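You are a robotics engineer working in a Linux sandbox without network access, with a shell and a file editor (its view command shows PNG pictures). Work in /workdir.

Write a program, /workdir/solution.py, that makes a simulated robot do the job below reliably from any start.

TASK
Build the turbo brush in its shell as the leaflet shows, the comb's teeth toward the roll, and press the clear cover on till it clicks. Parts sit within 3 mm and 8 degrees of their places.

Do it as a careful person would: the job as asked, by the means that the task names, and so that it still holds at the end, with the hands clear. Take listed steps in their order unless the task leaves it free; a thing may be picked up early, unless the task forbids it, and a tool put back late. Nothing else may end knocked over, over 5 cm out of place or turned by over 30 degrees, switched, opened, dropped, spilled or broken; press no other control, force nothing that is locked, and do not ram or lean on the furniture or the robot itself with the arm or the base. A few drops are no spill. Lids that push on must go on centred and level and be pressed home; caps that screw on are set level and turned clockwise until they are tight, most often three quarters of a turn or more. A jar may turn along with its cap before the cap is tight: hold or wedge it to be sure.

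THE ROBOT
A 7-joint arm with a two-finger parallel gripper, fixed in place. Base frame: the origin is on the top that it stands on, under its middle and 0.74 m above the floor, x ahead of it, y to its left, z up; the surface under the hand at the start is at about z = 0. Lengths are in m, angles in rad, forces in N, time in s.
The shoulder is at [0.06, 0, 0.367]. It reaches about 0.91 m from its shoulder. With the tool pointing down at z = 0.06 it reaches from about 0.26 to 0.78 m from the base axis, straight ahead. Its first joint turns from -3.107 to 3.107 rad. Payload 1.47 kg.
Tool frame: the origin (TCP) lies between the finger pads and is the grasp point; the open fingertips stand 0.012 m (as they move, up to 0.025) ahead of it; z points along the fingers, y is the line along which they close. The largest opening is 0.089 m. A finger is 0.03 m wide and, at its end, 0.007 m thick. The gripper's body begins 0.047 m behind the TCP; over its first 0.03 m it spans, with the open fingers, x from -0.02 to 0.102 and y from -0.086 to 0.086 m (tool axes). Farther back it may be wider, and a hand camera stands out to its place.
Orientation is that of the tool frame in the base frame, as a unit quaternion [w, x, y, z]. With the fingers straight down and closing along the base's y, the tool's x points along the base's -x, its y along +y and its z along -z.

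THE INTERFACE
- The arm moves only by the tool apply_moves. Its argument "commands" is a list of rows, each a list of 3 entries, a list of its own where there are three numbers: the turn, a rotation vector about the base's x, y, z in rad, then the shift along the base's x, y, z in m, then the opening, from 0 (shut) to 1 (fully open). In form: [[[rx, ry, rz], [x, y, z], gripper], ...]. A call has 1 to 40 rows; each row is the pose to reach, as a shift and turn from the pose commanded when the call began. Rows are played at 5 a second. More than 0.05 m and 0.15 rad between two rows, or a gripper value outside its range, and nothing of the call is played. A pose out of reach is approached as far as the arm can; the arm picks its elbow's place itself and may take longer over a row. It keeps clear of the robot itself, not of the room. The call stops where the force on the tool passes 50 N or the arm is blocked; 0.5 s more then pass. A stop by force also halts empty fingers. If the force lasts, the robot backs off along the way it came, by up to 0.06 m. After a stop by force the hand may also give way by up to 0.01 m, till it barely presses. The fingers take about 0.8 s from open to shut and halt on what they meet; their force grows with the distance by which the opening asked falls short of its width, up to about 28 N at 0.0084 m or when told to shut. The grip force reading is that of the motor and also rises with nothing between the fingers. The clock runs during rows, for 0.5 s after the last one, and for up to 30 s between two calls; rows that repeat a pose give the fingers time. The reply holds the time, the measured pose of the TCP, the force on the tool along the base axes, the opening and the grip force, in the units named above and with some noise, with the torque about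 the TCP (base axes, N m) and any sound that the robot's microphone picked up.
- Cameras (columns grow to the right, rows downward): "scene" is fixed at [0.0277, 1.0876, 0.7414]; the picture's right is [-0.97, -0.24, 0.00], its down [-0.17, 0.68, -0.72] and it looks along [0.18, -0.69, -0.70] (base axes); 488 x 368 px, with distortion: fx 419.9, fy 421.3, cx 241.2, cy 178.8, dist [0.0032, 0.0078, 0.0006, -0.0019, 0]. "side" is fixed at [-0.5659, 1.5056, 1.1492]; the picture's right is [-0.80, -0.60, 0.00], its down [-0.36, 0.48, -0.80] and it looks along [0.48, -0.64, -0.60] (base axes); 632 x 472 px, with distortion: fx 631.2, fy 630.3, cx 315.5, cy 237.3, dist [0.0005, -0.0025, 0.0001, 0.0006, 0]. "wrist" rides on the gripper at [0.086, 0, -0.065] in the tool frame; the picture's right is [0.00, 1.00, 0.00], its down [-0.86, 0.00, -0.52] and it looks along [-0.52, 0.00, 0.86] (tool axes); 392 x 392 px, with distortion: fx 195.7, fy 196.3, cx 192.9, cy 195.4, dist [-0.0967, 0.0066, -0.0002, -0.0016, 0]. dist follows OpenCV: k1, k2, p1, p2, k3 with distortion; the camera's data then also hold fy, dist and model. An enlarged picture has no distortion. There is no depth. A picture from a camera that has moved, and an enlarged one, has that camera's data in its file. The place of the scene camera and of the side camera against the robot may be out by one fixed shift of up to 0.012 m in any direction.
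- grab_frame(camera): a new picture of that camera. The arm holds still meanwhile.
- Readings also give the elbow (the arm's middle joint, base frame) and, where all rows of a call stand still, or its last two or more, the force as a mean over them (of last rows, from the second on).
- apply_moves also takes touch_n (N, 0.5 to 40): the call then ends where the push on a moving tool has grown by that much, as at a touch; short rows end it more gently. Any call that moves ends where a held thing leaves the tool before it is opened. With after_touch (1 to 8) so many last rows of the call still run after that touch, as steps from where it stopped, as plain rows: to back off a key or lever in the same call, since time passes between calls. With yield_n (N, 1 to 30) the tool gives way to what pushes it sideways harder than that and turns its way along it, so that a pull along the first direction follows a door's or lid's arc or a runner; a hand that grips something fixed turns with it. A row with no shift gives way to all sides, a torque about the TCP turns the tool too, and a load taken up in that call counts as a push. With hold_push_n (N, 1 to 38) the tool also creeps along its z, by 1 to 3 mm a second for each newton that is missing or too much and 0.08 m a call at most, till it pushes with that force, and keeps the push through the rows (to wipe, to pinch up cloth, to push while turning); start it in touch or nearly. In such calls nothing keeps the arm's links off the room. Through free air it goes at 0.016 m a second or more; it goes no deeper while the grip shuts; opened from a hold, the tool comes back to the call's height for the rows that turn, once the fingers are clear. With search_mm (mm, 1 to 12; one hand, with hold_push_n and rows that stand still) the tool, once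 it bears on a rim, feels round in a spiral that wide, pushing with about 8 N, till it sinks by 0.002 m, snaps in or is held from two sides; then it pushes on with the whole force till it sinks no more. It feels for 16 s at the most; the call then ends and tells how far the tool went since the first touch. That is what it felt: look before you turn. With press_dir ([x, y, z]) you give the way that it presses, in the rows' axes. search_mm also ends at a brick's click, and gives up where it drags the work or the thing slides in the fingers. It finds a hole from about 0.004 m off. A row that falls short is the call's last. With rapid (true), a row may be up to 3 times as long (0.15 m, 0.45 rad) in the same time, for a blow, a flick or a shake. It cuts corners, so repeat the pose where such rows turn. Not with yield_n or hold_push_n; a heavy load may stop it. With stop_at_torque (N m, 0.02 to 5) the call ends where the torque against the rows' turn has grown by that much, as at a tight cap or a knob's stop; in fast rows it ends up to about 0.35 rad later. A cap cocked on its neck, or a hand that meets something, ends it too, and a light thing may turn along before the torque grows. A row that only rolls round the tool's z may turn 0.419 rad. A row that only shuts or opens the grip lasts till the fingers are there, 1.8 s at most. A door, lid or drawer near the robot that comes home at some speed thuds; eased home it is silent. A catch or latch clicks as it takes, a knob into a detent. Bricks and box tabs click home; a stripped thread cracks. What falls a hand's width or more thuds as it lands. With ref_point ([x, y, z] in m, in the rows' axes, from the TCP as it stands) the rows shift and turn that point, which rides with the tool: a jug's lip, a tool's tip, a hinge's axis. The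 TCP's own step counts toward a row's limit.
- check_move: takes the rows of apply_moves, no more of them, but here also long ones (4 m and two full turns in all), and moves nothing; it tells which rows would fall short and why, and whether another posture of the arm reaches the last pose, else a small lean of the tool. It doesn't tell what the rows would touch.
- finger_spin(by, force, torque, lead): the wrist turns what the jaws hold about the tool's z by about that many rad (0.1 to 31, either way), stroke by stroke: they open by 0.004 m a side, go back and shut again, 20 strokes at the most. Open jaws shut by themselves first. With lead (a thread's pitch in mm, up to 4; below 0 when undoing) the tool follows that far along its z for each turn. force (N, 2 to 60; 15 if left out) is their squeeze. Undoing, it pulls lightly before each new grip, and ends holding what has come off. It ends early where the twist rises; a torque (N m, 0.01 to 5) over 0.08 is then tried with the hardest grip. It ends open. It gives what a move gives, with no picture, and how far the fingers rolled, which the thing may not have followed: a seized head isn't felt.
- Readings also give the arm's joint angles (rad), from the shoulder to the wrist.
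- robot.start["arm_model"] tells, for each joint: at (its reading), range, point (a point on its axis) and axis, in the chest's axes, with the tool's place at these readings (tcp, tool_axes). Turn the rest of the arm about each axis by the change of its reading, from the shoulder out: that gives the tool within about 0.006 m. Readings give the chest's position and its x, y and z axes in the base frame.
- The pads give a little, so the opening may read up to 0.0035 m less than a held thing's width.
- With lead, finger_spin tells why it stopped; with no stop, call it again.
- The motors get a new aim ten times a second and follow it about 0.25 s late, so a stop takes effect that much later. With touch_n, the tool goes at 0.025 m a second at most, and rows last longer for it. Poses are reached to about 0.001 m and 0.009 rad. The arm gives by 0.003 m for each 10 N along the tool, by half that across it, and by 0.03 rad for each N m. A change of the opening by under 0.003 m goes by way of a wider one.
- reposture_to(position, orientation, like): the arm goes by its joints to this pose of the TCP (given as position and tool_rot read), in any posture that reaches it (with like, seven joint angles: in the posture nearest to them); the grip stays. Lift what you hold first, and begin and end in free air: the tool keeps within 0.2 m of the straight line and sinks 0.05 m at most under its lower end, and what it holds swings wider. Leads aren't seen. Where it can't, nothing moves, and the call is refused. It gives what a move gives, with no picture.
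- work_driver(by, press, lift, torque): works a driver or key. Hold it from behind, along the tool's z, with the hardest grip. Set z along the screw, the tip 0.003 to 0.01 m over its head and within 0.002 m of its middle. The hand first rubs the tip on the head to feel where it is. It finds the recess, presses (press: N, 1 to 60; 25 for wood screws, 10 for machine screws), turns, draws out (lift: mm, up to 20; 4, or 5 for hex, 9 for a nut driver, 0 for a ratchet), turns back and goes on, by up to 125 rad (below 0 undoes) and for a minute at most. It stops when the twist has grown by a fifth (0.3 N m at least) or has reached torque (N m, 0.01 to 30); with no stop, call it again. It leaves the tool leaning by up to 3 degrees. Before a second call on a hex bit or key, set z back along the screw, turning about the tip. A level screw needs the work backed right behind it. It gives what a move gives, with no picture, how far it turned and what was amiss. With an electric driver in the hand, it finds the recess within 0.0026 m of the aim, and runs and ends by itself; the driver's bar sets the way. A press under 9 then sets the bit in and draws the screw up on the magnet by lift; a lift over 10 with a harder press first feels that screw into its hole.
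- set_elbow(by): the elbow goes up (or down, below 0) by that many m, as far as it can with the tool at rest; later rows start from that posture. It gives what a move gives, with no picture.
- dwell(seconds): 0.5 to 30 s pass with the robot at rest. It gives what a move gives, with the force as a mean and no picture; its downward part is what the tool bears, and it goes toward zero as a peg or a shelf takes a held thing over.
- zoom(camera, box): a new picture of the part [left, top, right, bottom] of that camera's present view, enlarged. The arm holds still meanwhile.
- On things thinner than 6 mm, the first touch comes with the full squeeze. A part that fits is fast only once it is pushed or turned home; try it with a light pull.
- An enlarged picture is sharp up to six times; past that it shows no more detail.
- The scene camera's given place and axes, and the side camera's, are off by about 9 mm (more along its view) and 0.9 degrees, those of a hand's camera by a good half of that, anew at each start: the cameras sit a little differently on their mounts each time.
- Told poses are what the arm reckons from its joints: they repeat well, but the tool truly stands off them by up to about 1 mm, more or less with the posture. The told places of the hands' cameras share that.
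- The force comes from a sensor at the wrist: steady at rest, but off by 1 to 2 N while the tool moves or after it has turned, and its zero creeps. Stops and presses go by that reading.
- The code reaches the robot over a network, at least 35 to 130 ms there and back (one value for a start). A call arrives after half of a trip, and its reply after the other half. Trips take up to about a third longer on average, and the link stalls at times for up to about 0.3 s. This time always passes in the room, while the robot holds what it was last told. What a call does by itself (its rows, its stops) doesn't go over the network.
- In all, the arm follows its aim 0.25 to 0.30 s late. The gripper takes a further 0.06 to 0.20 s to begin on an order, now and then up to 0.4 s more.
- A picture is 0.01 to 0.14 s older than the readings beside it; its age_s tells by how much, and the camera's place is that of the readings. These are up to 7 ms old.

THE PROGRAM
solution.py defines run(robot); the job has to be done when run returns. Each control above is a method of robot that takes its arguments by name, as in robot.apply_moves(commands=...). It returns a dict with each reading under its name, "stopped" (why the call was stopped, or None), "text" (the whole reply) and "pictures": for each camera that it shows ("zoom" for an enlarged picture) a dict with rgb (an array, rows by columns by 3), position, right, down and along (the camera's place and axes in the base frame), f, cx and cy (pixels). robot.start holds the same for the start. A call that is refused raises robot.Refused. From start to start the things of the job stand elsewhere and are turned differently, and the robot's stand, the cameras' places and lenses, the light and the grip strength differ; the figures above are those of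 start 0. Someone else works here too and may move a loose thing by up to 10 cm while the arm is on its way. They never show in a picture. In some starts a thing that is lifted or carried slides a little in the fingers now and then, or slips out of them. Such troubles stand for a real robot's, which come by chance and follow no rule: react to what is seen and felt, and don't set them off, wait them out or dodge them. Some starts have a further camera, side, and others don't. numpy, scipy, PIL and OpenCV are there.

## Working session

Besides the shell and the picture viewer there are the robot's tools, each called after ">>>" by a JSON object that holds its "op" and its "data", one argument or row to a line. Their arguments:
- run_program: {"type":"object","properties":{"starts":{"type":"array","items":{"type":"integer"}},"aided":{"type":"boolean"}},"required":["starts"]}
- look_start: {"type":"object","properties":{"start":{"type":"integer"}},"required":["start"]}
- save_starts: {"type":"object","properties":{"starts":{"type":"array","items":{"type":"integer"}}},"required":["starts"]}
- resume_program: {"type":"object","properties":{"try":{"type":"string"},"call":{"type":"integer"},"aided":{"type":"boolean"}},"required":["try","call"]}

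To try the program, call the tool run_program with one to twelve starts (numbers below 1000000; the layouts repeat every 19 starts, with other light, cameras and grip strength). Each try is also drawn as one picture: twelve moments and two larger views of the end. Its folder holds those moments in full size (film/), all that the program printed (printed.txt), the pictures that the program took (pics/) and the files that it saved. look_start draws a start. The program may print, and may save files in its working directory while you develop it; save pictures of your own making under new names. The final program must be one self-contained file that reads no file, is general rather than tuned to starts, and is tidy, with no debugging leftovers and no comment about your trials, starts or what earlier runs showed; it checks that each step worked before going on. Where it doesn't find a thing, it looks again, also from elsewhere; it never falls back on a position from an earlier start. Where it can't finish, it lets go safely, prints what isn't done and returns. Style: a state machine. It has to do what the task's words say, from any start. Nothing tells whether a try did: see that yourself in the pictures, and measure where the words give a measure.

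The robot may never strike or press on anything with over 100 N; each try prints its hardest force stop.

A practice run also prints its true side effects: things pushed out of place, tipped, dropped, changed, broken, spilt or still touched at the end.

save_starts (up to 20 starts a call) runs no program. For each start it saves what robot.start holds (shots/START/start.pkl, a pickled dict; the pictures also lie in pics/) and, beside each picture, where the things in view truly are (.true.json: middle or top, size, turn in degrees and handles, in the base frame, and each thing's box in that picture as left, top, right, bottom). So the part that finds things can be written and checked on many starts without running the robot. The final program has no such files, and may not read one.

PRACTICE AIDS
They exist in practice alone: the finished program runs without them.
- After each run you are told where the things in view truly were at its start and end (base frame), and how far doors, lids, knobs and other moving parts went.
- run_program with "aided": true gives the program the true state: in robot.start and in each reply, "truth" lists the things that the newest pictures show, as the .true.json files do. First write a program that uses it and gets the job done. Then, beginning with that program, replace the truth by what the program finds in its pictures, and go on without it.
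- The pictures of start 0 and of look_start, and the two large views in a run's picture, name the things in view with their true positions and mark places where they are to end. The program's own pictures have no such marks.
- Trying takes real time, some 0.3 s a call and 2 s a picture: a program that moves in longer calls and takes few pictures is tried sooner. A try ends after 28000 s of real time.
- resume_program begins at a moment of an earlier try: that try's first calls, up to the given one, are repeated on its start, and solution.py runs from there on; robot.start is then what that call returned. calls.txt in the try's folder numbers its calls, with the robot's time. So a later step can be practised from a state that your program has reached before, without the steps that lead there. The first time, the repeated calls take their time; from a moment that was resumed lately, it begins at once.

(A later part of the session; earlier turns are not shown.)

```bash
cd /workdir/dev; cat src/70_job.py
```

```text
# ---------------------------------------------------------------------------------------------
# The job
# ---------------------------------------------------------------------------------------------

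State = enum.Enum('State', 'FIND_SHELL CALIBRATE SURVEY LOOK PLAN DRAG PICK CARRY SET_DOWN PRESS LET_GO REVIEW INSPECT RECOVER PARK DONE')
MOST_SETBACKS = 30
MOST_PICKS = 14
NUDGES = ((0, 0), (0.5, 0), (-0.5, 0), (0, 0.6), (0, -0.6), (1, 0), (-1, 0), (0, 1.2), (0, -1.2), (1.6, 0), (-1.6, 0))
SLIPS = ([((x, 0, z), 0) for x, z in ((0, 0), (0, 2.5), (2.5, 0), (-2.5, 0), (0, 5), (5, 0), (-5, 0))]
         + [((0, 0, 0), side * angle) for angle in (5, 11, 18, 27, 38) for side in (-1, 1)])


class Job:
    """The state machine. Each state is a method that gives the next state, or raises a Setback."""

    def __init__(self, robot):
        self.arm = Arm(robot)
        self.scene = Scene(self.arm)
        self.cover = self.scene.parts[-1]
        self.shell_views, self.sides_used, self.shunned, self.nudges = [], [], [], []
        self.move = self.stance = None
        self.reviewed, self.press_again = True, False
        self.setbacks, self.tries, self.misses, self.picks = 0, 0, 0, collections.Counter()

    @property
    def part(self):
        """The part whose turn it is."""
        return next((part for part in self.scene.parts if not part.seated), None)

    @property
    def to_seat(self):
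        """Whether the present move ends in the part's seat, rather than at a stop on the way."""
        return np.allclose(self.move.site.pose, self.scene.goal(self.part))

    def run(self):
        state = State.FIND_SHELL
        while state is not State.DONE:
            try:
                state = getattr(self, state.name.lower())()
            except Setback as setback:
                print(f'{state.name}: {setback}')
                self.setbacks += 1
                state = State.RECOVER if self.setbacks < MOST_SETBACKS + 8 else State.DONE
        missing = [part.name for part in self.scene.parts if not part.seated]
        print('Not in place: ' + ', '.join(missing) if missing else 'The brush is built and its cover is on.')

    def find_shell(self):
        arm, scene = self.arm, self.scene
        ahead = np.degrees(np.arctan2(arm.tool[1, 3], arm.tool[0, 3]))
        arm.move(shift(z=max(0, 370 - arm.tool[2, 3])) @ arm.tool)
        for bearing in sorted(range(-80, 81, 40), key=lambda bearing: abs(bearing - ahead)):
            target = carry(turn('z', bearing), (450, 0, 0))
            if scene.look_at(target, 480, [], slant=20, yaws=(bearing - 25, bearing + 25)):
                views = [arm.panorama()]
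                arm.optics.table = table_colour(views)
                shell, _ = search(SHELL_ON_BOARD, [np.eye(4)], views, target, 450, scene.large[:1], scene.large[:1], level=True)
                if shell and likeness(settle(Body(shell.model, shell.pose), views, scene.large[:1], reach=8), views, scene.large[:1]) > 0.53:
                    scene.shell, self.shell_views = shell, views
                    scene.large[1:] = [Body(LEAFLET, shell.pose @ shift(x, 315)) for x in (-60, 60)] + [Body(ROOM, shell.pose)]
                    return State.CALIBRATE
        raise Setback('the shell is not to be seen')

    def calibrate(self):
        """Fits the shell's place and the hand camera's true place together, in pictures from near and far."""
        scene, shell = self.scene, self.scene.shell
        close = scene.pictures_of(shell.corners, (330, 230, 330, 230, 230), [])
        self.fit_camera(close, (20, 8, 3))
        if len(close) < 3 or edge_support(shell, close) < 0.5:
            scene.shell, self.arm.optics.error = None, np.eye(4)
            raise Setback('the pictures of the shell do not agree')
        self.take_panoramas()
        self.fit_camera(scene.panoramas, (8, 3))
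        scene.find_large_things()
        scene.find_small_things()
        return State.LOOK

    def fit_camera(self, views, reaches):
        self.shell_views += views
        for reach in reaches:
            refine([self.scene.shell], self.shell_views, self.scene.large[:1], reach, (8, 8, 0.02, 0.02, 0.02, 2), (4, 4, 10, 1, 1, 1))

    def take_panoramas(self):
        """Pictures along the table, each time from other places."""
        scene = self.scene
        scene.panoramas, across = [], 20 - 130 * np.sin(len(self.sides_used) / 2)
        for x in (-240, -80, 80, 240):
            used = self.sides_used[-1:] + self.sides_used[-4:-3]
            if scene.look_at(carry(scene.shell.pose, (x, across, 0)), 450, used, slant=10):
                scene.panoramas.append(self.arm.panorama())
            self.sides_used += used[-1:]
        if len(scene.panoramas) < 2:
            raise Setback('the table cannot be seen')
        self.arm.optics.table = table_colour(scene.panoramas)

    def survey(self):
        self.take_panoramas()
        self.scene.find_small_things()
        return State.LOOK

    def look(self):
        """Finds the part's exact pose in close pictures from two sides, or from four if those leave doubt."""
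        scene, part = self.scene, self.part
        if not part.body:
            raise Setback(f'the {part.name} is not to be seen')
        if not self.reviewed and not scene.is_on_shell(part.body):
            return State.REVIEW
        body, part.body = part.body, None
        views, used, others = [], [], scene.others()
        for distances in (220, 220), (250, 250):
            more = scene.pictures_of(np.vstack([body.corners, body.middle + box(*[(-24, 24)] * 3)]), distances, used)
            if scene.is_on_shell(body):
                scene.register(more)
            views += more
            body = locate(body, part.rests, views, others)
            if likeness(body, views, others) > 0.68:
                break
        if likeness(body, views, others) < CONVINCING:
            raise Setback(f'the {part.name} is not where it was')
        part.body = rested(body)
        if part.model is COMB:
            self.keep_top_edge(part)
        beside = [other for other in scene.site(part, body.pose).beside if other is not scene.shell]
        refine(beside, views, [body, scene.shell], 2.5, (1, 1, 0.3, 0.2, 0.2, 1))
        if not self.is_in_place(part) or part is self.cover and not self.arm.latched:
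            return State.PLAN
        part.seated, self.shunned, self.misses = True, [], 0
        if self.part is self.cover:
            self.reviewed = self.arm.latched = False
        return State.LOOK if self.part else State.INSPECT

    def keep_top_edge(self, comb):
        """The comb looks the same upside down. If it has fallen flat, its ends most likely point about as they did before."""
        before = self.scene.shell.pose if comb.last_pose is None else comb.last_pose
        comb.last_pose = comb.body.pose = max(comb.body.pose @ COMB.alike, key=lambda pose: pose[:3, 0] @ before[:3, 0] + 1.6 * pose[2, 2])

    def is_in_place(self, part):
        distance, angle = part.model.apart(part.body.pose, self.scene.seat(part))
        return distance < (4.5 if part is self.cover else 2.2) and angle < (3 if part.model.spins else 6.5)

    def plan(self):
        scene, part = self.scene, self.part
        self.picks[part.name] += 1
        if self.picks[part.name] > MOST_PICKS:
            return State.PARK
        self.misses += scene.is_on_shell(part.body)
        self.reviewed &= self.misses < 2
        self.press_again = part is self.cover and self.reviewed and self.is_in_place(part)
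        for _ in range(12):
            move = next(filter(None, self.moves()), None)
            if not move:
                break
            ends = move.pick, move.site.stance(move.grip.shut)
            if all(self.arm.reaches(pose) for stance in ends for pose in (stance.tool, stance.loaded.hover, stance.empty.hover)):
                self.move, self.tries = move, 0
                return State.PICK if move.grip.width else State.DRAG
        raise Setback(f'there is no way to grip the {part.name}')

    def moves(self):
        """Moves for the part (or None for each that proves impossible), the best kinds first: toward its seat, out into
        the open, in a rough grip, and along the ground. Grips that have failed come last. A part that hides
        others which may have been knocked is taken off the shell first."""
        scene, part = self.scene, self.part
        start, stop_lists = scene.site(part, part.body.pose), scene.stops(part)
        goal = scene.site(part, scene.goal(part), scene.shell)
        for shunned in (self.shunned, [])[:1 + bool(self.shunned)]:
            if not self.reviewed and scene.is_on_shell(part.body) and part.model is not COMB:
                yield from (best_move(start, stop, part.grips, shunned=shunned) for stops in stop_lists for stop in stops)
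            for count, stops in itertools.product((1, 2), stop_lists):
                yield route(start, goal, stops, count, shunned=shunned)[0]
            dumps = scene.dumps(part, on_table(part.model, start.pose))
            for holds, sites in (part.grips, dumps), (rough_grips(part.body), dumps), (presses(part.body), scene.slides(part)):
                yield from (best_move(start, site, holds, shunned=shunned) for site in sites)

    def drag(self):
        """Draws the part along the ground under the fingertips."""
        arm, part, stance = self.arm, self.part, self.move.pick
        arm.set_gap(0)
        self.shunned.append(stance.tool)
        self.scene.travel(stance.empty.hover, stance.empty.joints)
        arm.glide(stance.empty.near)
        if not arm.move(shift(z=1) @ stance.tool, shift(z=-12) @ stance.tool, pace=1.5, touch_n=3):
            raise Setback(f'the fingers did not meet the {part.name}')
        arm.push(10)
        arm.push(10, self.move.site.pose @ inverse(part.body.pose) @ arm.aim)
        part.body = None
        self.back_off(along_fingers=True)
        return State.SURVEY

    def pick(self):
        arm, scene, part, stance, grip = self.arm, self.scene, self.part, self.move.pick, self.move.grip
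        body, others = part.body, scene.others(part)
        on_body = inverse(body.pose) @ stance.tool
        arm.set_gap(stance.opening)
        self.shunned.append(stance.tool)
        scene.travel(stance.empty.hover, stance.empty.joints)
        arm.glide(stance.empty.near)
        view = arm.picture_of(body.corners, 1.5)
        refine([body], [view], others, 1.5, (0.4, 0.4, 0.3, 0.5, 0.5, 0.5))
        if edge_support(body, [view], others) < 0.5:
            refine([body], [view], others, 4.0, (0.8, 0.8, 0.4, 0.5, 0.5, 0.5))
        if edge_support(body, [view], others) < 0.4:
            raise Setback(f'the {part.name} is no longer where it was')
        target = arm.tool @ inverse(view.tool) @ body.pose @ on_body
        arm.glide(target, pace=5, short=1.8)
        if grip.feel:
            arm.move(target @ shift(z=grip.feel), pace=0.5, touch_n=2)
        arm.set_gap(0)
        if not grip.fits(arm.gap):
            arm.set_gap(max(stance.opening, arm.gap + 4))
            raise Setback(f'the fingers did not close on the {part.name} as they should')
        across, _, along = carry(inverse(arm.tool), target[:3, 3])
        part.body = Body(part.model, shift(across, 0, along) @ inverse(grip.shut.pose), held=True)
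        if self.press_again:
            self.stance = stance
            return State.PRESS
        arm.glide(shift(z=25) @ target, pace=5, force=12)
        self.check_hold()
        self.shunned.pop()
        arm.glide(stance.loaded.hover, force=12)
        return State.CARRY

    def check_hold(self):
        if self.arm.gap < 1:
            raise Setback(f'the {self.part.name} has slipped out')

    def look_in_hand(self):
        """Finds how the part sits between the fingers now: it may have slid or turned along them."""
        arm, part, others = self.arm, self.part, self.scene.others()
        view = arm.picture_of(carry(arm.tool, part.body.corners), 1.3)
        self.check_hold()
        before, best = part.body.pose, 0.0
        for slide, angle in SLIPS:
            if best < 0.5 or abs(angle) < 10 and part.model is not COMB:
                trial = Body(part.model, shift(*slide) @ PADS @ turn('y', angle) @ inverse(PADS) @ before, held=True)
                refine([trial], [view], others, 2.5, IN_HAND)
                score = edge_support(trial, [view], others)
                if score > max(best + 0.05, 0.35):
                    part.body, best = trial, score
        if not best and self.to_seat:
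            raise Setback(f'the {part.name} sits strangely in the fingers')
        return view

    def stance_for_load(self, site):
        """The stance at the site for the part as it is held now, or None."""
        planned, body = self.move.grip.shut, self.part.body
        grip = Grip(inverse(body.pose), min(planned.width, self.arm.gap + 0.5))
        as_planned = max(body.model.apart(body.pose, inverse(planned.pose))) < 2.5
        return site.stance(grip, 0) or site.stance(grip, -0.8) or site.stance(grip, -2) or as_planned and site.stance(planned)

    def carry(self):
        self.look_in_hand()
        self.stance = self.stance_for_load(self.move.site)
        if not self.stance:
            raise Setback(f'the {self.part.name} cannot be set down there as it is held')
        self.scene.travel(self.stance.loaded.hover, self.stance.loaded.joints)
        self.check_hold()
        self.arm.glide(shift(z=22) @ self.stance.tool)
        self.nudges = [nudge for nudge in NUDGES if self.part.model is not COMB or not nudge[0]]
        return State.SET_DOWN

    def set_down(self):
        """Lowers the part by what one picture shows of it and of its place. Where it catches, it is tried a little aside."""
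        arm, part, place, landmark = self.arm, self.part, self.stance.place, self.move.site.landmark
        view = self.look_in_hand()
        drift = arm.tool @ inverse(view.tool) @ drift_of(landmark, view, [part.body] + self.scene.small()) if landmark else np.eye(4)
        nudge = shift(*place[:3, 0] * self.nudges[0][0] + np.cross((0, 0, 1), place[:3, 0]) * self.nudges.pop(0)[1])
        goal = nudge @ drift @ part.model.nearest_alike(place, arm.tool @ part.body.pose) @ inverse(part.body.pose)
        if not self.to_seat:
            arm.move(shift(z=16) @ goal, shift(z=-8) @ goal, pace=2, touch_n=2.5)
            self.check_hold()
            return State.LET_GO
        if part.model is COMB:
            goal = self.feel_for_holder(goal)
        else:
            arm.glide(shift(z=19) @ goal, pace=3)
        arm.move(shift(z=0 if part.release else -2) @ goal, pace=2, touch_n=3)
        self.check_hold()
        short = arm.tool[2, 3] - goal[2, 3]
        if part is self.cover and short < 4:
            return State.PRESS
        if part.model is COMB and short < 7.5:
            return State.LET_GO
        if short < 2:
            self.look_in_hand()
            distance, angle = part.model.apart(arm.tool @ part.body.pose, drift @ place)
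            if distance < 2 and angle < 4:
                return State.LET_GO
        if not self.nudges:
            self.tries += 2 if part.model is COMB else 1
            raise Setback(f'the {part.name} does not go in')
        arm.move(shift(z=22 - short) @ arm.aim, pace=4)
        return State.SET_DOWN

    def feel_for_holder(self, goal):
        """The camera sees the held comb only edge-on. So one end dips into its holder and feels for the wall; that corrects the goal."""
        arm, held = self.arm, self.part.body.pose
        side = np.sign(held[0, 0])
        corner = goal @ held @ shift(49.8 * side)

        def dipped(outward, up, angle=6):
            return corner @ shift(side * outward, 0, up) @ turn('y', side * angle) @ inverse(corner) @ goal

        arm.glide(dipped(-2.5, 19), pace=3)
        if not arm.move(dipped(-2.5, 7), pace=2, touch_n=3) and arm.move(dipped(3.5, 7), pace=0.7, touch_n=2):
            outward = side * corner[:3, 0] @ (arm.tool - dipped(0, 7))[:3, 3]
            goal = dipped(outward, 0, 0)
            arm.move(shift(z=6) @ goal, pace=1, touch_n=3)
        return goal

    def press(self):
        self.arm.push(25 if self.press_again else 15)
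        return State.LET_GO

    def let_go(self):
        arm, part, stance = self.arm, self.part, self.stance
        correction, lies = arm.tool @ inverse(stance.tool), arm.tool @ part.body.pose
        arm.set_gap(max(stance.opening, arm.gap + 3.5))
        part.body = Body(part.model, shift(z=-part.release) @ stance.place if self.to_seat else lies)
        part.last_pose = part.body.pose
        arm.move(correction @ stance.empty.near, pace=5)
        arm.move(stance.empty.hover)
        return State.LOOK

    def review(self):
        """Makes sure that the parts in the shell still sit in their places: after a mishap, and before the cover goes on."""
        scene, seated = self.scene, [part for part in self.scene.parts if part.seated]
        views = scene.pictures_of_shell() if seated else []
        for part in seated:
            refine([part.body], views, scene.others(part), 2.5, (1, 1, 1, 3, 3, 3))
            if likeness(part.body, views, scene.others(part)) < 0.55:
                settle(part.body, views, scene.others(part), (1, 1, 1, 5, 5, 5), 2.5)
            part.seated = self.is_in_place(part) and likeness(part.body, views, scene.others(part)) > 0.35
        self.reviewed, self.misses = True, 0
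        return State.LOOK

    def inspect(self):
        """Makes sure, through the clear cover, that no part has moved as it went on."""
        scene, views = self.scene, self.scene.pictures_of_shell()
        for part in scene.parts[:-1]:
            refine([part.body], views, scene.others(part), 2.0, (1,) * 6)
            distance, angle = part.model.apart(part.body.pose, scene.seat(part))
            part.seated = distance < 3 and angle < 8 and edge_support(part.body, views, scene.others(part)) > 0.18
        return State.PARK

    def recover(self):
        """Backs off. A held part gets two more tries and is then put aside; a lost one is searched for."""
        arm, scene, part = self.arm, self.scene, self.part
        if not scene.shell:
            return State.FIND_SHELL if self.setbacks < 3 else State.PARK
        if part and part.body and part.body.held:
            self.reviewed = False
            arm.wait()
            if arm.gap < 1:
                part.body, part.last_pose = None, arm.tool @ part.body.pose
                arm.set_gap(4)
        holding = part and part.body and part.body.held
        self.back_off(along_fingers=not holding)
        if not holding:
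            if not part or self.setbacks >= MOST_SETBACKS:
                return State.PARK
            return State.LOOK if part.body else State.SURVEY
        self.tries += 1
        if self.tries <= 2 and self.setbacks < MOST_SETBACKS:
            return State.CARRY
        as_it_is, hanging = (on_table(part.model, tool @ part.body.pose) for tool in (arm.tool, POINTING_DOWN))
        site = next(filter(self.stance_for_load, scene.dumps(part, as_it_is, shift(z=6) @ hanging)), None)
        if site and self.tries <= 5:
            self.move = self.move._replace(site=site)
            return State.CARRY
        self.put_down_anyhow()
        return State.RECOVER

    def put_down_anyhow(self):
        """Lowers the held part till it touches, over a bare spot if the arm gets to one, and opens the fingers."""
        arm, scene = self.arm, self.scene
        for spot, yaw in itertools.product(scene.bare_spots(self.part), (0, 180)):
            pose = spot @ shift(z=200) @ turn('z', yaw) @ POINTING_DOWN
            joints = arm.solve(pose)
            with contextlib.suppress(Setback):
                if joints is not None:
                    scene.travel(pose, joints)
                    break
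        arm.move(shift(z=-arm.tool[2, 3]) @ arm.tool, pace=5, touch_n=3)
        arm.set_gap(arm.gap + 10)
        self.part.body = None

    def back_off(self, along_fingers):
        arm = self.arm
        if along_fingers and carry(arm.tool, self.scene.outline_of_hand())[:, 2].min() < TRAVEL_HEIGHT:
            arm.move(arm.tool @ shift(z=-30), pace=5, touch_n=15)
        rise = CARRY_HEIGHT - carry(arm.tool, self.scene.outline_of_hand())[:, 2].min()
        if rise > 0:
            arm.move(shift(z=rise) @ arm.tool, pace=5, touch_n=15)

    def park(self):
        self.back_off(along_fingers=True)
        self.arm.move(self.arm.tool @ shift(z=-60), touch_n=15)
        return State.DONE


def run(robot):
    Job(robot).run()
```

```bash
cd /workdir/dev; grep -n "" ../runs/044_start228/log.txt | sed -n 1,400p | awk -F'[][ ]' '{print}' | grep -n "^\S*\[\(1[0-9][0-9]\|[5-9][0-9]\) " | cut -d: -f3- | cut -c1-210 | grep -v "apply {} " | tail -70
```

```text
[58 t47 r220] CALIBRATE earing block shell [257.54 495.06   0.02  -0.02   0.04 -90.04] err [  1.15   0.24   0.16  -7.7  -10.7    3.3 ] block [317.  16.   1.] block [ 146. -139.   -0.] comb [230.  -4.   9.]  rol
[64 t83 r244] LOOK earing block [316.03  16.14   4.08   4.16  89.92  -4.1 ] off seat [401.   90.1] ['loc 0.81'] -> PLAN cpu 1
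[70 t83 r294] PLAN earing block cost 2.8 w 16.0 seat False grip [22.59  0.   21.5 ] lean 0 0 to [  79. -201.    4.]  -> PICK cpu 16
[79 t117 r325] PICK earing block gap 16.0 ['edge 0.81', 'edge 0.81'] -> CARRY cpu 0
[83 t126 r350] CARRY earing block  ['hand 0.80 [-0.4  0.6 -0.2  0.   0.2 -0. ]'] -> SET_DOWN cpu 0
[86 t127 r365]     apply {'touch_n': 2.5} [  63.58 -217.12   26.56] F [-0.1  0.3  0.7] T [ 0.   -0.05 -0.  ] 16.0 stopped in row 13: the force on the tool changed by as much as was ask 
[86 t130 r365] SET_DOWN earing block  ['hand 0.80 [-0.2  0.1  0.1  0.1 -0.   0. ]'] -> LET_GO cpu 0
[89 t135 r372] LET_GO earing block   -> LOOK cpu 0
[95 t142 r389] LOOK earing block [  78.79 -201.32    3.88   36.31  -84.63   36.27] off seat [215.4  99. ] ['loc 0.79'] -> PLAN cpu 1
[101 t142 r402] PLAN earing block cost 6.2 w 16.0 seat False grip [22.99  0.   34.31] lean 60 30 to [  70. -210.    0.]  -> PICK cpu 4
[110 t164 r435] PICK earing block gap 16.0 ['edge 0.82', 'edge 0.82'] -> CARRY cpu 0
[113 t166 r442]     refused reposture_to it found no way there; nothing moved [ 1.91  0.98 -0.04  1.37 -0.41  1.74  2.77] [ 1.77  0.55  0.    1.92 -0.32  1.13 -0.4 ] [ 31. 440. 112.] [ 30.56 440.36 119.61]
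[114 t166 r443]     follow every row is in reach
[119 t178 r470] CARRY earing block  ['hand 0.73 [-0.1  0.6  0.4  0.  -0.1 -0.3]'] -> SET_DOWN cpu 0
[122 t179 r484]     apply {'touch_n': 2.5} [  54.68 -227.33   34.25] F [ 0.1 -0.   0.3] T [ 0.   -0.04 -0.02] 16.0 stopped in row 14: the force on the tool changed by as much as was ask 
[122 t183 r484] SET_DOWN earing block  ['hand 0.83 [-0.1  0.   0.1  0.1 -0.   0.1]'] -> LET_GO cpu 0
[125 t188 r494] LET_GO earing block   -> LOOK cpu 0
[131 t194 r509] LOOK earing block [  70.3  -210.91   -0.13    0.04    0.03 -133.66] off seat [215.2  46.4] ['loc 0.77'] -> PLAN cpu 1
[137 t194 r515] PLAN earing block cost 0.3 w 8.0 seat True grip [-0.   -0.   41.37] lean 0 0 to [-67. -46.  13.]  -> PICK cpu 0
[146 t211 r555] PICK earing block gap 8.0 ['edge 0.85', 'edge 0.85'] -> CARRY cpu 0
[150 t216 r569] CARRY earing block  ['hand 0.74 [-0.1  0.3 -0.1 -0.  -0.   0.1]'] -> SET_DOWN cpu 0
[153 t218 r575]     apply {'touch_n': 5.0} [-67.54 -46.73  73.84] F [ 0.1 -0.1 -0.5] T [0.02 0.03 0.01] 8.0  
[154 t219 r581]     apply {'touch_n': 3} [-68.03 -46.31  53.74] F [ 0.2 -0.   0.6] T [-0.01  0.01  0.  ] 8.0 stopped in row 12: the force on the tool changed by as much as was ask 
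[156 t223 r586] SET_DOWN earing block  ['hand 0.75 [-0.   0.2  0.   0.2  0.  -0.1]', 'drift [0.15 0.48 0.41] 0.29', 'hand 0.72 [ 0.   0.  -0.   0.1 -0.  -0.1]'] -> LET_GO cpu 0
[159 t228 r593] LET_GO earing block   -> LOOK cpu 0
[165 t234 r606] LOOK earing block [ -68.22  -46.27   12.88   -0.26    0.14 -179.95] off seat [0.9 0.2] ['drift [0.05 0.21 0.17] 0.56', 'drift [ 0.13 -0.32  0.27] 0.60', 'loc 0.90'] -> LOOK cpu 1
[171 t242 r620] LOOK earing block [ 146.32 -137.93   -0.06    0.03    0.04 -146.85] off seat [121.9  33.2] ['loc 0.79'] -> PLAN cpu 1
[177 t242 r626] PLAN earing block cost 0.5 w 8.0 seat True grip [-0.   -0.   41.37] lean 0 0 to [ 67. -46.  13.]  -> PICK cpu 1
[186 t256 r655]     apply {'touch_n': 12} [ 145.51 -139.01   96.73] F [-0.1 -0.   0.2] T [-0.01 -0.   -0.  ] 0.0 stopped in row 4: the held thing left the tool; the commanded pose is  
[186 t258 r655] !! PICK: the hand fell short (stopped in row 4: the held thing left the tool; the commanded pose is now the measured one) ['edge 0.85', 'edge 0.85', 'gap 0.0 q [ 1.39  0.17  0.01  2.66 -0.01  0.
[189 t262 r661] RECOVER earing block   -> SURVEY cpu 0
```

```bash
cd /workdir/dev; cat src/30_vision.py
```

```text
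# ---------------------------------------------------------------------------------------------
# Fitting models to pictures
# ---------------------------------------------------------------------------------------------

# How far off a pose may be: three shifts in mm and three turns in degrees.
ANYWHERE, ON_LEVEL, IN_HAND = (10, 10, 10, 15, 15, 15), (10, 10, 0.02, 0.02, 0.02, 10), (0.6, 0.3, 1.2, 0.5, 1.5, 0.5)
PADS = shift(z=19)
NEUTRAL = np.array([0.17, -0.1])
# log(red / green), log(blue / green) and log brightness against the table's, then their spreads:
# along the way from neutral to that tint, across it, and in brightness.
PALETTE = {'table': (0.0, 0.0, -0.1, 0.04, 0.025, 0.5), 'clear': (0.15, 0.04, -0.1, 0.03, 0.035, 0.35),
           'dark': (0.15, -0.06, -0.7, 0.035, 0.035, 0.4), 'grey': (0.155, -0.07, 0.22, 0.02, 0.02, 0.3),
           'white': (0.19, -0.135, 0.4, 0.025, 0.025, 0.45), 'wood': (0.37, -0.43, -0.05, 0.08, 0.035, 0.45),
           'brass': (0.36, -0.76, -0.35, 0.22, 0.08, 0.5), 'orange': (0.82, -0.85, -0.55, 0.25, 0.16, 0.5),
           'red': (1.05, -0.11, -0.8, 0.28, 0.07, 0.5), 'purple': (0.5, 0.5, -0.55, 0.22, 0.08, 0.5),
           'green': (-0.48, -0.76, -0.9, 0.28, 0.2, 0.55)}


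class Optics:
    """What is known of the hand camera: how it sits off its told place, and the table's colour in it."""

    def __init__(self):
        self.error, self.table = np.eye(4), None


class View:
    """An undistorted picture, the camera that took it, and the hand as it stood then."""

    def __init__(self, picture, optics, tool=None, hand=None):
        self.image = picture['rgb'].astype(np.float32)
        self.size = np.array(self.image.shape[1::-1])
        self.focal, self.middle = picture['f'], np.array([picture['cx'], picture['cy']])
        self.told = told_camera(picture)
        self.optics, self.tool, self.hands = optics, tool, [hand] * (hand is not None)

    @property
    def camera(self):
        return self.told @ self.optics.error

    def colours(self):
        """For each colour of the palette, how likely each pixel is to show it, from 0 to 255."""
        logs = np.log((cv2.GaussianBlur(self.image, (0, 0), 1.0) + 8) / (self.optics.table + 8).astype(np.float32))
        red, blue, light = logs[..., 0] - logs[..., 1], logs[..., 2] - logs[..., 1], logs.mean(2)
        odds = {}
        for name, (mean_red, mean_blue, mean_light, along, across, shade) in PALETTE.items():
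            cos, sin = unit(np.array([mean_red, mean_blue]) - NEUTRAL).tolist()
            r, b = red - mean_red, blue - mean_blue
            misfit = ((cos * r + sin * b) / along) ** 2 + ((cos * b - sin * r) / across) ** 2 + ((light - mean_light) / shade) ** 2
            odds[name] = (1 + misfit / 8) ** -5.5 / (along * across) ** 0.5
        total = sum(odds.values()) + 0.02
        return {name: (255 * odds[name] / total).astype(np.uint8) for name in odds}

    def open_pixels(self, bodies):
        """1 for the pixels that neither the hand nor one of the bodies covers, else 0."""
        mask = np.ones(self.image.shape[:2], np.uint8)
        for body in bodies + self.hands:
            model = body.model
            for solid, colour in [(model.corners, model.main_colour)] if model.spins else zip(model.solids, model.colours):
                pixels, depth = self.project(carry(body.pose_in(self), solid))
                if colour != 'clear' and depth.max() > 20:
                    cv2.fillConvexPoly(mask, cv2.convexHull(np.clip(pixels, -3e4, 3e4).astype(np.int32)), 0)
        return cv2.erode(mask, np.ones((5, 5), np.uint8))

    def project(self, points):
        local = carry(inverse(self.camera), points)
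        depth = np.maximum(local[..., 2], 1.0)
        return local[..., :2] / depth[..., None] * self.focal + self.middle, depth

    def sees(self, points, bodies, margin=3):
        """Which points lie in the picture with neither the hand nor one of the bodies in front."""
        pixels, _ = self.project(points)
        seen = np.all((pixels > margin) & (pixels < self.size - 1 - margin), axis=1)
        for body in bodies + self.hands:
            if seen.any():
                back = inverse(body.pose_in(self))
                seen[seen] = ~body.model.hides(carry(back, points[seen]), carry(back, self.camera[:3, 3]))
        return seen

    def edges_of(self, body, others):
        """The body's visible edge points, their pixels, the picture's normals there, and mm per pixel."""
        pose = body.pose_in(self)
        outline = body.model.outline(carry(inverse(pose), self.camera[:3, 3]))
        points, along = carry(pose, outline[:, 0]), outline[:, 1] @ pose[:3, :3].T
        seen = self.sees(points, [body] + others)
        points, along = points[seen], along[seen]
        pixels, depth = self.project(points)
        tangent = unit(self.project(points + 0.1 * along)[0] - pixels)
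        return points, pixels, tangent[:, ::-1] * [1, -1], depth / self.focal

    def edges_near(self, pixels, normals, span):
        """The four clearest edges on a line across each pixel: their offsets and clearness, 0 to 1."""
        steps = np.arange(-span, span + 1)
        line = pixels[:, None] + steps[:, None] * normals[:, None]
        sideways = 1.5 * normals[:, None, ::-1] * [1, -1]
        profile = sum(sample(self.image, line + k * sideways) for k in (-1, 0, 1)) / 3
        slope = np.linalg.norm(gaussian_filter1d(profile, 1.0, axis=1, order=1, mode='nearest'), axis=2)
        before, here, after = slope[:, :-2], slope[:, 1:-1], slope[:, 2:]
        contrast = np.where((here > before) & (here >= after), here / np.sqrt(profile[:, 1:-1].mean(2) + 20), 0)
        offsets = steps[1:-1] + (after - before) / np.maximum(4 * here - 2 * (before + after), 1e-6)
        best = np.argsort(-contrast, axis=1)[:, :4]
        contrast = np.take_along_axis(contrast, best, 1)
        clearness = contrast ** 4 / (contrast ** 4 + 0.25 ** 4) * np.minimum(0.5 + contrast / 3, 1)
        return np.where(contrast > 0, np.take_along_axis(offsets, best, 1), 0), clearness


def told_camera(picture):
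    pose = shift(*1000 * np.array(picture['position']))
    axes = np.array([picture['right'], picture['down'], picture['along']]).T
    pose[:3, :3] = Rotation.from_matrix(axes).as_matrix()
    return pose


def stitch(pictures):
    """One picture out of overlapping enlargements that were taken from the same place."""
    spans = np.array([(np.array([(0, 0), np.subtract(p['rgb'].shape[1::-1], 1)]) - (p['cx'], p['cy'])) / p['f'] for p in pictures])
    low, high = spans[:, 0].min(0), spans[:, 1].max(0)
    low = np.where(spans[:, 0] < low + 0.35, spans[:, 0], -np.inf).max(0)
    high = np.where(spans[:, 1] > high - 0.35, spans[:, 1], np.inf).min(0)
    focal = 0.9 * max(picture['f'] for picture in pictures)
    rgb = np.zeros((*((high - low) * focal).astype(int)[::-1], 3), np.uint8)
    for picture, span in sorted(zip(pictures, spans), key=lambda pair: pair[0]['f']):
        scale = np.c_[np.eye(2) * focal / picture['f'], (span[0] - low) * focal]
        cv2.warpAffine(picture['rgb'], scale, rgb.shape[1::-1], rgb, cv2.INTER_CUBIC, cv2.BORDER_TRANSPARENT)
    return {**pictures[0], 'rgb': rgb, 'f': focal, 'cx': -low[0] * focal, 'cy': -low[1] * focal}


def table_colour(views):
    """The colour of the table, which is the bluest large area in the pictures."""
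    colours = np.vstack([cv2.resize(view.image, None, fx=0.1, fy=0.1, interpolation=cv2.INTER_AREA).reshape(-1, 3) for view in views])
    colours = colours[colours.min(1) > 30]
    tints = np.log((colours[:, [0, 2]] + 8) / (colours[:, [1]] + 8))
    chosen = np.argsort(tints[:, 1] - tints[:, 0])[int(0.85 * len(tints)):]
    for _ in range(4):
        chosen = np.linalg.norm(tints - np.median(tints[chosen], axis=0), axis=1) < 0.06
    return np.exp(np.insert(np.median(tints[chosen], axis=0), 1, 0)) * (np.median(colours[chosen, 1]) + 8) - 8


def sample(image, pixels, border=cv2.BORDER_REPLICATE):
    return cv2.remap(image, pixels.astype(np.float32), None, cv2.INTER_LINEAR, borderMode=border)


def edge_terms(view, body, others, reach):
    """For each visible edge point: how it moves across its edge with the body's pose and with the
    camera's, the picture's edges within reach (all in mm), their clearness and the blur."""
    points, pixels, normals, scale = view.edges_of(body, others)
    if len(points) < 4:
        return None
    offsets, clearness = view.edges_near(pixels, normals, int(np.clip(reach / np.median(scale), 2, 50)) + 2)
    camera = view.camera
    local = carry(inverse(camera), points)
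    across = np.c_[normals, -(normals * local[:, :2]).sum(1) / local[:, 2]]
    to_body = inverse(body.pose_in(view)) @ camera
    by_body = across @ to_body[:3, :3].T
    rates = np.c_[by_body, np.cross(carry(to_body, local), by_body), -across, -np.cross(local, across)]
    return rates, offsets * scale[:, None], clearness, np.hypot(0.2, 0.6 * scale)


def firmness(doubt, body=None):
    """The weight that holds a pose where it is. A doubt is about the body's own axes, or those of the pads that hold it."""
    weights = np.diag(np.r_[doubt[:3], np.radians(doubt[3:])] ** -2.0)
    if body and body.held:
        pose = inverse(PADS) @ body.pose
        axes = pose[:3, :3]
        rates = np.block([[axes, np.cross(pose[:3, 3], axes.T).T], [0 * axes, axes]])
        weights = rates.T @ weights @ rates
    weights[3, 3] += 1e8 * bool(body and body.model.spins)
    return weights


def refine(bodies, views, others, reach, doubt, camera_doubt=None):
    """Moves the bodies till their edges lie on those of the pictures. With camera_doubt the camera's error is fitted too."""
    count = 6 * len(bodies)
    stiffness = block_diag(*[firmness(doubt, body) for body in bodies], firmness(camera_doubt or (1e-6,) * 6))
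    total = np.zeros(count + 6)
    for width in np.geomspace(reach, 0.5, int(np.log2(reach / 0.5) * 1.3) + 2):
        rows = []
        for view, (index, body) in itertools.product(views, enumerate(bodies)):
            terms = edge_terms(view, body, [other for other in [*bodies, *others] if other is not body], width * 1.5)
            if terms:
                rates = np.zeros((len(terms[0]), count + 6))
                rates[:, 6 * index:6 * index + 6], rates[:, count:] = terms[0][:, :6], terms[0][:, 6:]
                rows.append((rates, *terms[1:], np.full(len(rates), body.model.step / 8)))
        if not rows:
            return
        rates, offsets, clearness, blur, share = (np.concatenate(column) for column in zip(*rows))
        step = np.zeros(count + 6)
        for spread in np.geomspace(width / 1.5, width / 4, 6):
            sigma = np.hypot(spread, blur)
            match = clearness * np.exp(-0.5 * ((offsets - (rates @ step)[:, None]) / sigma[:, None]) ** 2)
            match *= (share / sigma ** 2 / (match.sum(1) + 0.25))[:, None]
            step = np.linalg.solve((rates.T * match.sum(1)) @ rates + stiffness, rates.T @ (match * offsets).sum(1) - stiffness @ total)
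        total += step
        for index, body in enumerate(bodies):
            body.pose = body.pose @ twist(step[6 * index:6 * index + 6])
        if camera_doubt:
            views[0].optics.error = views[0].optics.error @ twist(step[count:])


def drift_of(landmark, view, others):
    """The small move that takes a body from where it is known to be to where this picture shows it."""
    seen = Body(landmark.model, landmark.pose)
    refine([seen], [view], [other for other in others if other is not landmark], 2.0, (0.7, 0.7, 0.4, 0.1, 0.1, 0.2))
    return seen.pose @ inverse(landmark.pose)


def edge_hits(body, views, others):
    """For each visible edge point of the body, how well the pictures bear it out, from 0 to 1."""
    hits = [np.empty(0)]
    for view in views:
        terms = edge_terms(view, body, [other for other in others if other is not body], 1.0)
        if terms:
            _, offsets, clearness, blur = terms
            hits.append((clearness * np.exp(-0.5 * (offsets / (1.5 * blur[:, None])) ** 2)).max(1))
    return np.concatenate(hits)


def edge_support(body, views, others=()):
    """The share of the body's visible edges that the pictures bear out."""
    hits = edge_hits(body, views, others)
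    return float(hits.sum() / (len(hits) + body.model.sharp.sum() // 25 + 5) / body.model.contrast)


def colour_support(body, views, others=()):
    """The share of the body's visible faces of its main colour that the pictures show in that colour."""
    model, hits, weights = body.model, [0.0], [5.0]
    skin = thinned(model.skin[model.skin_colour == model.main_colour], 400)
    for view in views:
        pose = body.pose_in(view)
        points = carry(pose, skin[:, 0])
        facing = (unit(view.camera[:3, 3] - points) * (skin[:, 1] @ pose[:3, :3].T)).sum(1)
        seen = (facing > 0.2) & view.sees(points, [body] + [other for other in others if other is not body])
        if seen.any():
            hits += list(sample(view.colours[model.main_colour], view.project(points[None, seen])[0])[0] / 255)
            weights += list(facing[seen])
    return float(np.average(hits, weights=weights))


def likeness(body, views, others=()):
    return edge_support(body, views, others) * min(1.0, colour_support(body, views, others) / 0.6)


def evidence(body, views, others):
    """A measure to choose between poses of one thing: unlike likeness, it grows with each edge that a pose explains."""
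    return (edge_hits(body, views, others) - 0.35 * body.model.contrast).sum() * colour_support(body, views, others)


def colour_peaks(model, beliefs, middle, radius, heights):
    """Points where several views agree on a patch of the model's main colour, the best first."""
    size = 0.8 * np.ptp(model.skin[model.skin_colour == model.main_colour, 0], axis=0).max()
    cell = max(2.0, size / 12)
    steps = np.arange(-radius, radius, cell)
    grid = np.stack(np.meshgrid(heights, middle[1] + steps, middle[0] + steps, indexing='ij')[::-1], -1)
    total, count = np.zeros(grid.shape[:3], np.float32), np.full(grid.shape[:3], 0.3, np.float32)
    for view, belief in beliefs:
        for level, points in enumerate(grid):
            shown = sample(belief[model.main_colour], view.project(points)[0], cv2.BORDER_CONSTANT)
            total[level] += (shown + 0.5) * (shown != 0)
            count[level] += shown != 0
    near, far = (np.array([cv2.GaussianBlur(level, (0, 0), blur * size / cell) for level in total / count]) for blur in (0.3, 0.9))
    strength, level = (near - far).max(0), (near - far).argmax(0)
    rows, columns = np.nonzero((strength == cv2.dilate(strength, np.ones((13, 13)))) & (strength > max(0.04, 0.25 * strength.max())))
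    order = np.argsort(-strength[rows, columns])
    return grid[level[rows, columns], rows, columns][order]


def colour_fit(model, poses, beliefs, steps, level):
    """Shifts and turns each pose till the model covers most of its own colours; gives the best first."""
    chosen = thinned(np.flatnonzero(np.isin(model.skin_colour, list(PALETTE)) & (model.skin[:, 1, 2] > (-0.5 if level else -2))), 260)
    skin, colours = model.skin[chosen].astype(np.float32), model.skin_colour[chosen]
    lowest = -(model.corners @ poses[:, 2, :3].T).min(0)
    for step in steps:
        points, normals = (skin[:, k] @ poses[:, :3, :3].transpose(0, 2, 1) for k in (0, 1))
        ways = np.stack([*np.eye(3)[:, None, None] + 0 * points, np.cross((0, 0, 1 / model.radius), points)], 1)
        points = points + poses[:, None, :3, 3]
        trials = points[:, None] + step * np.concatenate([ways, -ways, 0 * ways[:, :1]], 1)
        scores = np.zeros((len(poses), 9))
        for view, belief in beliefs:
            facing = np.maximum((unit(view.camera[:3, 3] - points) * normals).sum(2), 0)
            pixels = view.project(trials)[0].reshape(-1, len(skin), 2)
            for colour in set(colours):
                shown = sample(belief[colour], pixels[:, colours == colour], cv2.BORDER_CONSTANT)
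                scores += (shown.reshape(*scores.shape, -1) * facing[:, None, colours == colour]).sum(2)
        ahead, back, here = scores[:, :4], scores[:, 4:8], scores[:, 8:]
        moves = step * np.clip((ahead - back) / np.maximum(4 * here - 2 * (ahead + back), 1e-3), -1, 1) * (1, 1, not level, 1)
        poses[:, :3, 3] += moves[:, :3]
        poses[:, :3, :3] = Rotation.from_rotvec(moves[:, 3:] * (0, 0, 1 / model.radius)).as_matrix() @ poses[:, :3, :3]
        poses[:, 2, 3] = np.maximum(poses[:, 2, 3], lowest)
    return poses[np.argsort(-scores.max(1))]


def settle(body, views, others, doubt=ANYWHERE, reach=4.0):
    """Refines the body's pose. Teeth, ribs and bristles fit in several places, so it tries those too."""
    others = [other for other in others if other is not body]
    refine([body], views, others, reach, doubt)
    pivot = shift(*body.model.centre)
    jolts = [(shift(side * step), 1.5) for step in (1.7, 3.4, 5) for side in (1, -1)]
    jolts += [(pivot @ turn(axis, side * 7) @ inverse(pivot), 3.0) for axis in 'xyz' for side in (1, -1)
              if doubt[3 + 'xyz'.index(axis)] > 1 and not (axis == 'x' and body.model.spins)]
    best, untried = evidence(body, views, others), list(jolts)
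    while untried:
        jolt, reach = untried.pop(0)
        trial = Body(body.model, body.pose @ jolt)
        refine([trial], views, others, reach, doubt)
        score = evidence(trial, views, others)
        if score > best + 0.03 * abs(best) + 0.5:
            body.pose, best, untried = trial.pose, score, list(jolts)
    return body


def settle_any_way_round(body, views, others, doubt=ANYWHERE):
    """The body settled, or the same turned end for end or upside down if the pictures speak for that."""
    model = body.model
    pivot = shift(*(0, 0, 15) if model is COMB else model.patch)
    flip = pivot @ turn('y' if model is BLOCK else 'z', 180) @ inverse(pivot)
    best = evidence(settle(body, views, others, doubt), views, others)
    for _ in range(3):
        twin = settle(Body(model, body.pose @ flip), views, others, doubt)
        score = evidence(twin, views, others)
        if score < best + 0.03 * abs(best):
            break
        body, best = twin, score
    return body


def search(model, rests, views, middle, radius, known, hiding, level=False):
    """The likeliest body of that model near middle, and its likeness.

    rests are the ways in which it may lie, known the other bodies, and hiding those of them whose
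    pixels tell nothing of it. A level body stands flat on the table."""
    beliefs = []
    for view in views:
        mask = view.open_pixels(hiding).astype(np.float32)
        beliefs.append((view, {colour: (view.colours[colour] / np.float32(255) - 0.5) * mask
                               for colour in set(model.colours) & set(PALETTE)}))
    stride, doubt, found = min(model.radius / 3, 16), ON_LEVEL if level else ANYWHERE, []

    def weigh(pose):
        body = Body(model, pose)
        refine([body], views, known, max(5.0, model.radius / 10), np.minimum(doubt, (10, 10, 10, *0.5 + 15 * np.abs(pose[2, :3]))))
        return body, likeness(body, views, known) * (body.corners[:, 2].min() > -12)

    for peak in colour_peaks(model, beliefs, middle, radius, [model.patch[2]] if level else [6, 18, 30, 42])[:5]:
        poses = np.array([turn('z', yaw) @ rest for rest in rests for yaw in range(0, 360, 20)])
        poses[:, :3, 3] = peak - poses[:, :3, :3] @ model.patch
        seeing, distinct = [pair for pair in beliefs if pair[0].sees(peak[None], [], -60)[0]], []
        for pose in colour_fit(model, poses, seeing, [stride] * (6 if level else 3) + [stride / 2] * 2, level):
            if len(distinct) < 2 * len(rests) and all(model.apart(pose, other)[1] > 25 or abs(pose[2, 0] - other[2, 0]) > 0.1
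                                                      for other in distinct):
                distinct.append(pose)
        poses = colour_fit(model, np.array(distinct), seeing, np.geomspace(stride, 1, 8), level)
        if colour_support(Body(model, poses[0]), views, known) > 0.3:
            found += map(weigh, poses)
    if not found:
        return None, 0.0
    best = settle_any_way_round(max(found, key=lambda pair: pair[1])[0], views, known, doubt)
    return best, likeness(best, views, known)


def locate(expected, rests, views, others):
    """The body as close pictures show it, at or near the place where it is expected."""
    body = settle_any_way_round(expected, views, others)
    if views and likeness(body, views, others) < 0.6:
        found, _ = search(body.model, rests, views, body.middle, 50, others, [])
        body = max(filter(None, (body, found)), key=lambda option: evidence(option, views, others))
    return body
```

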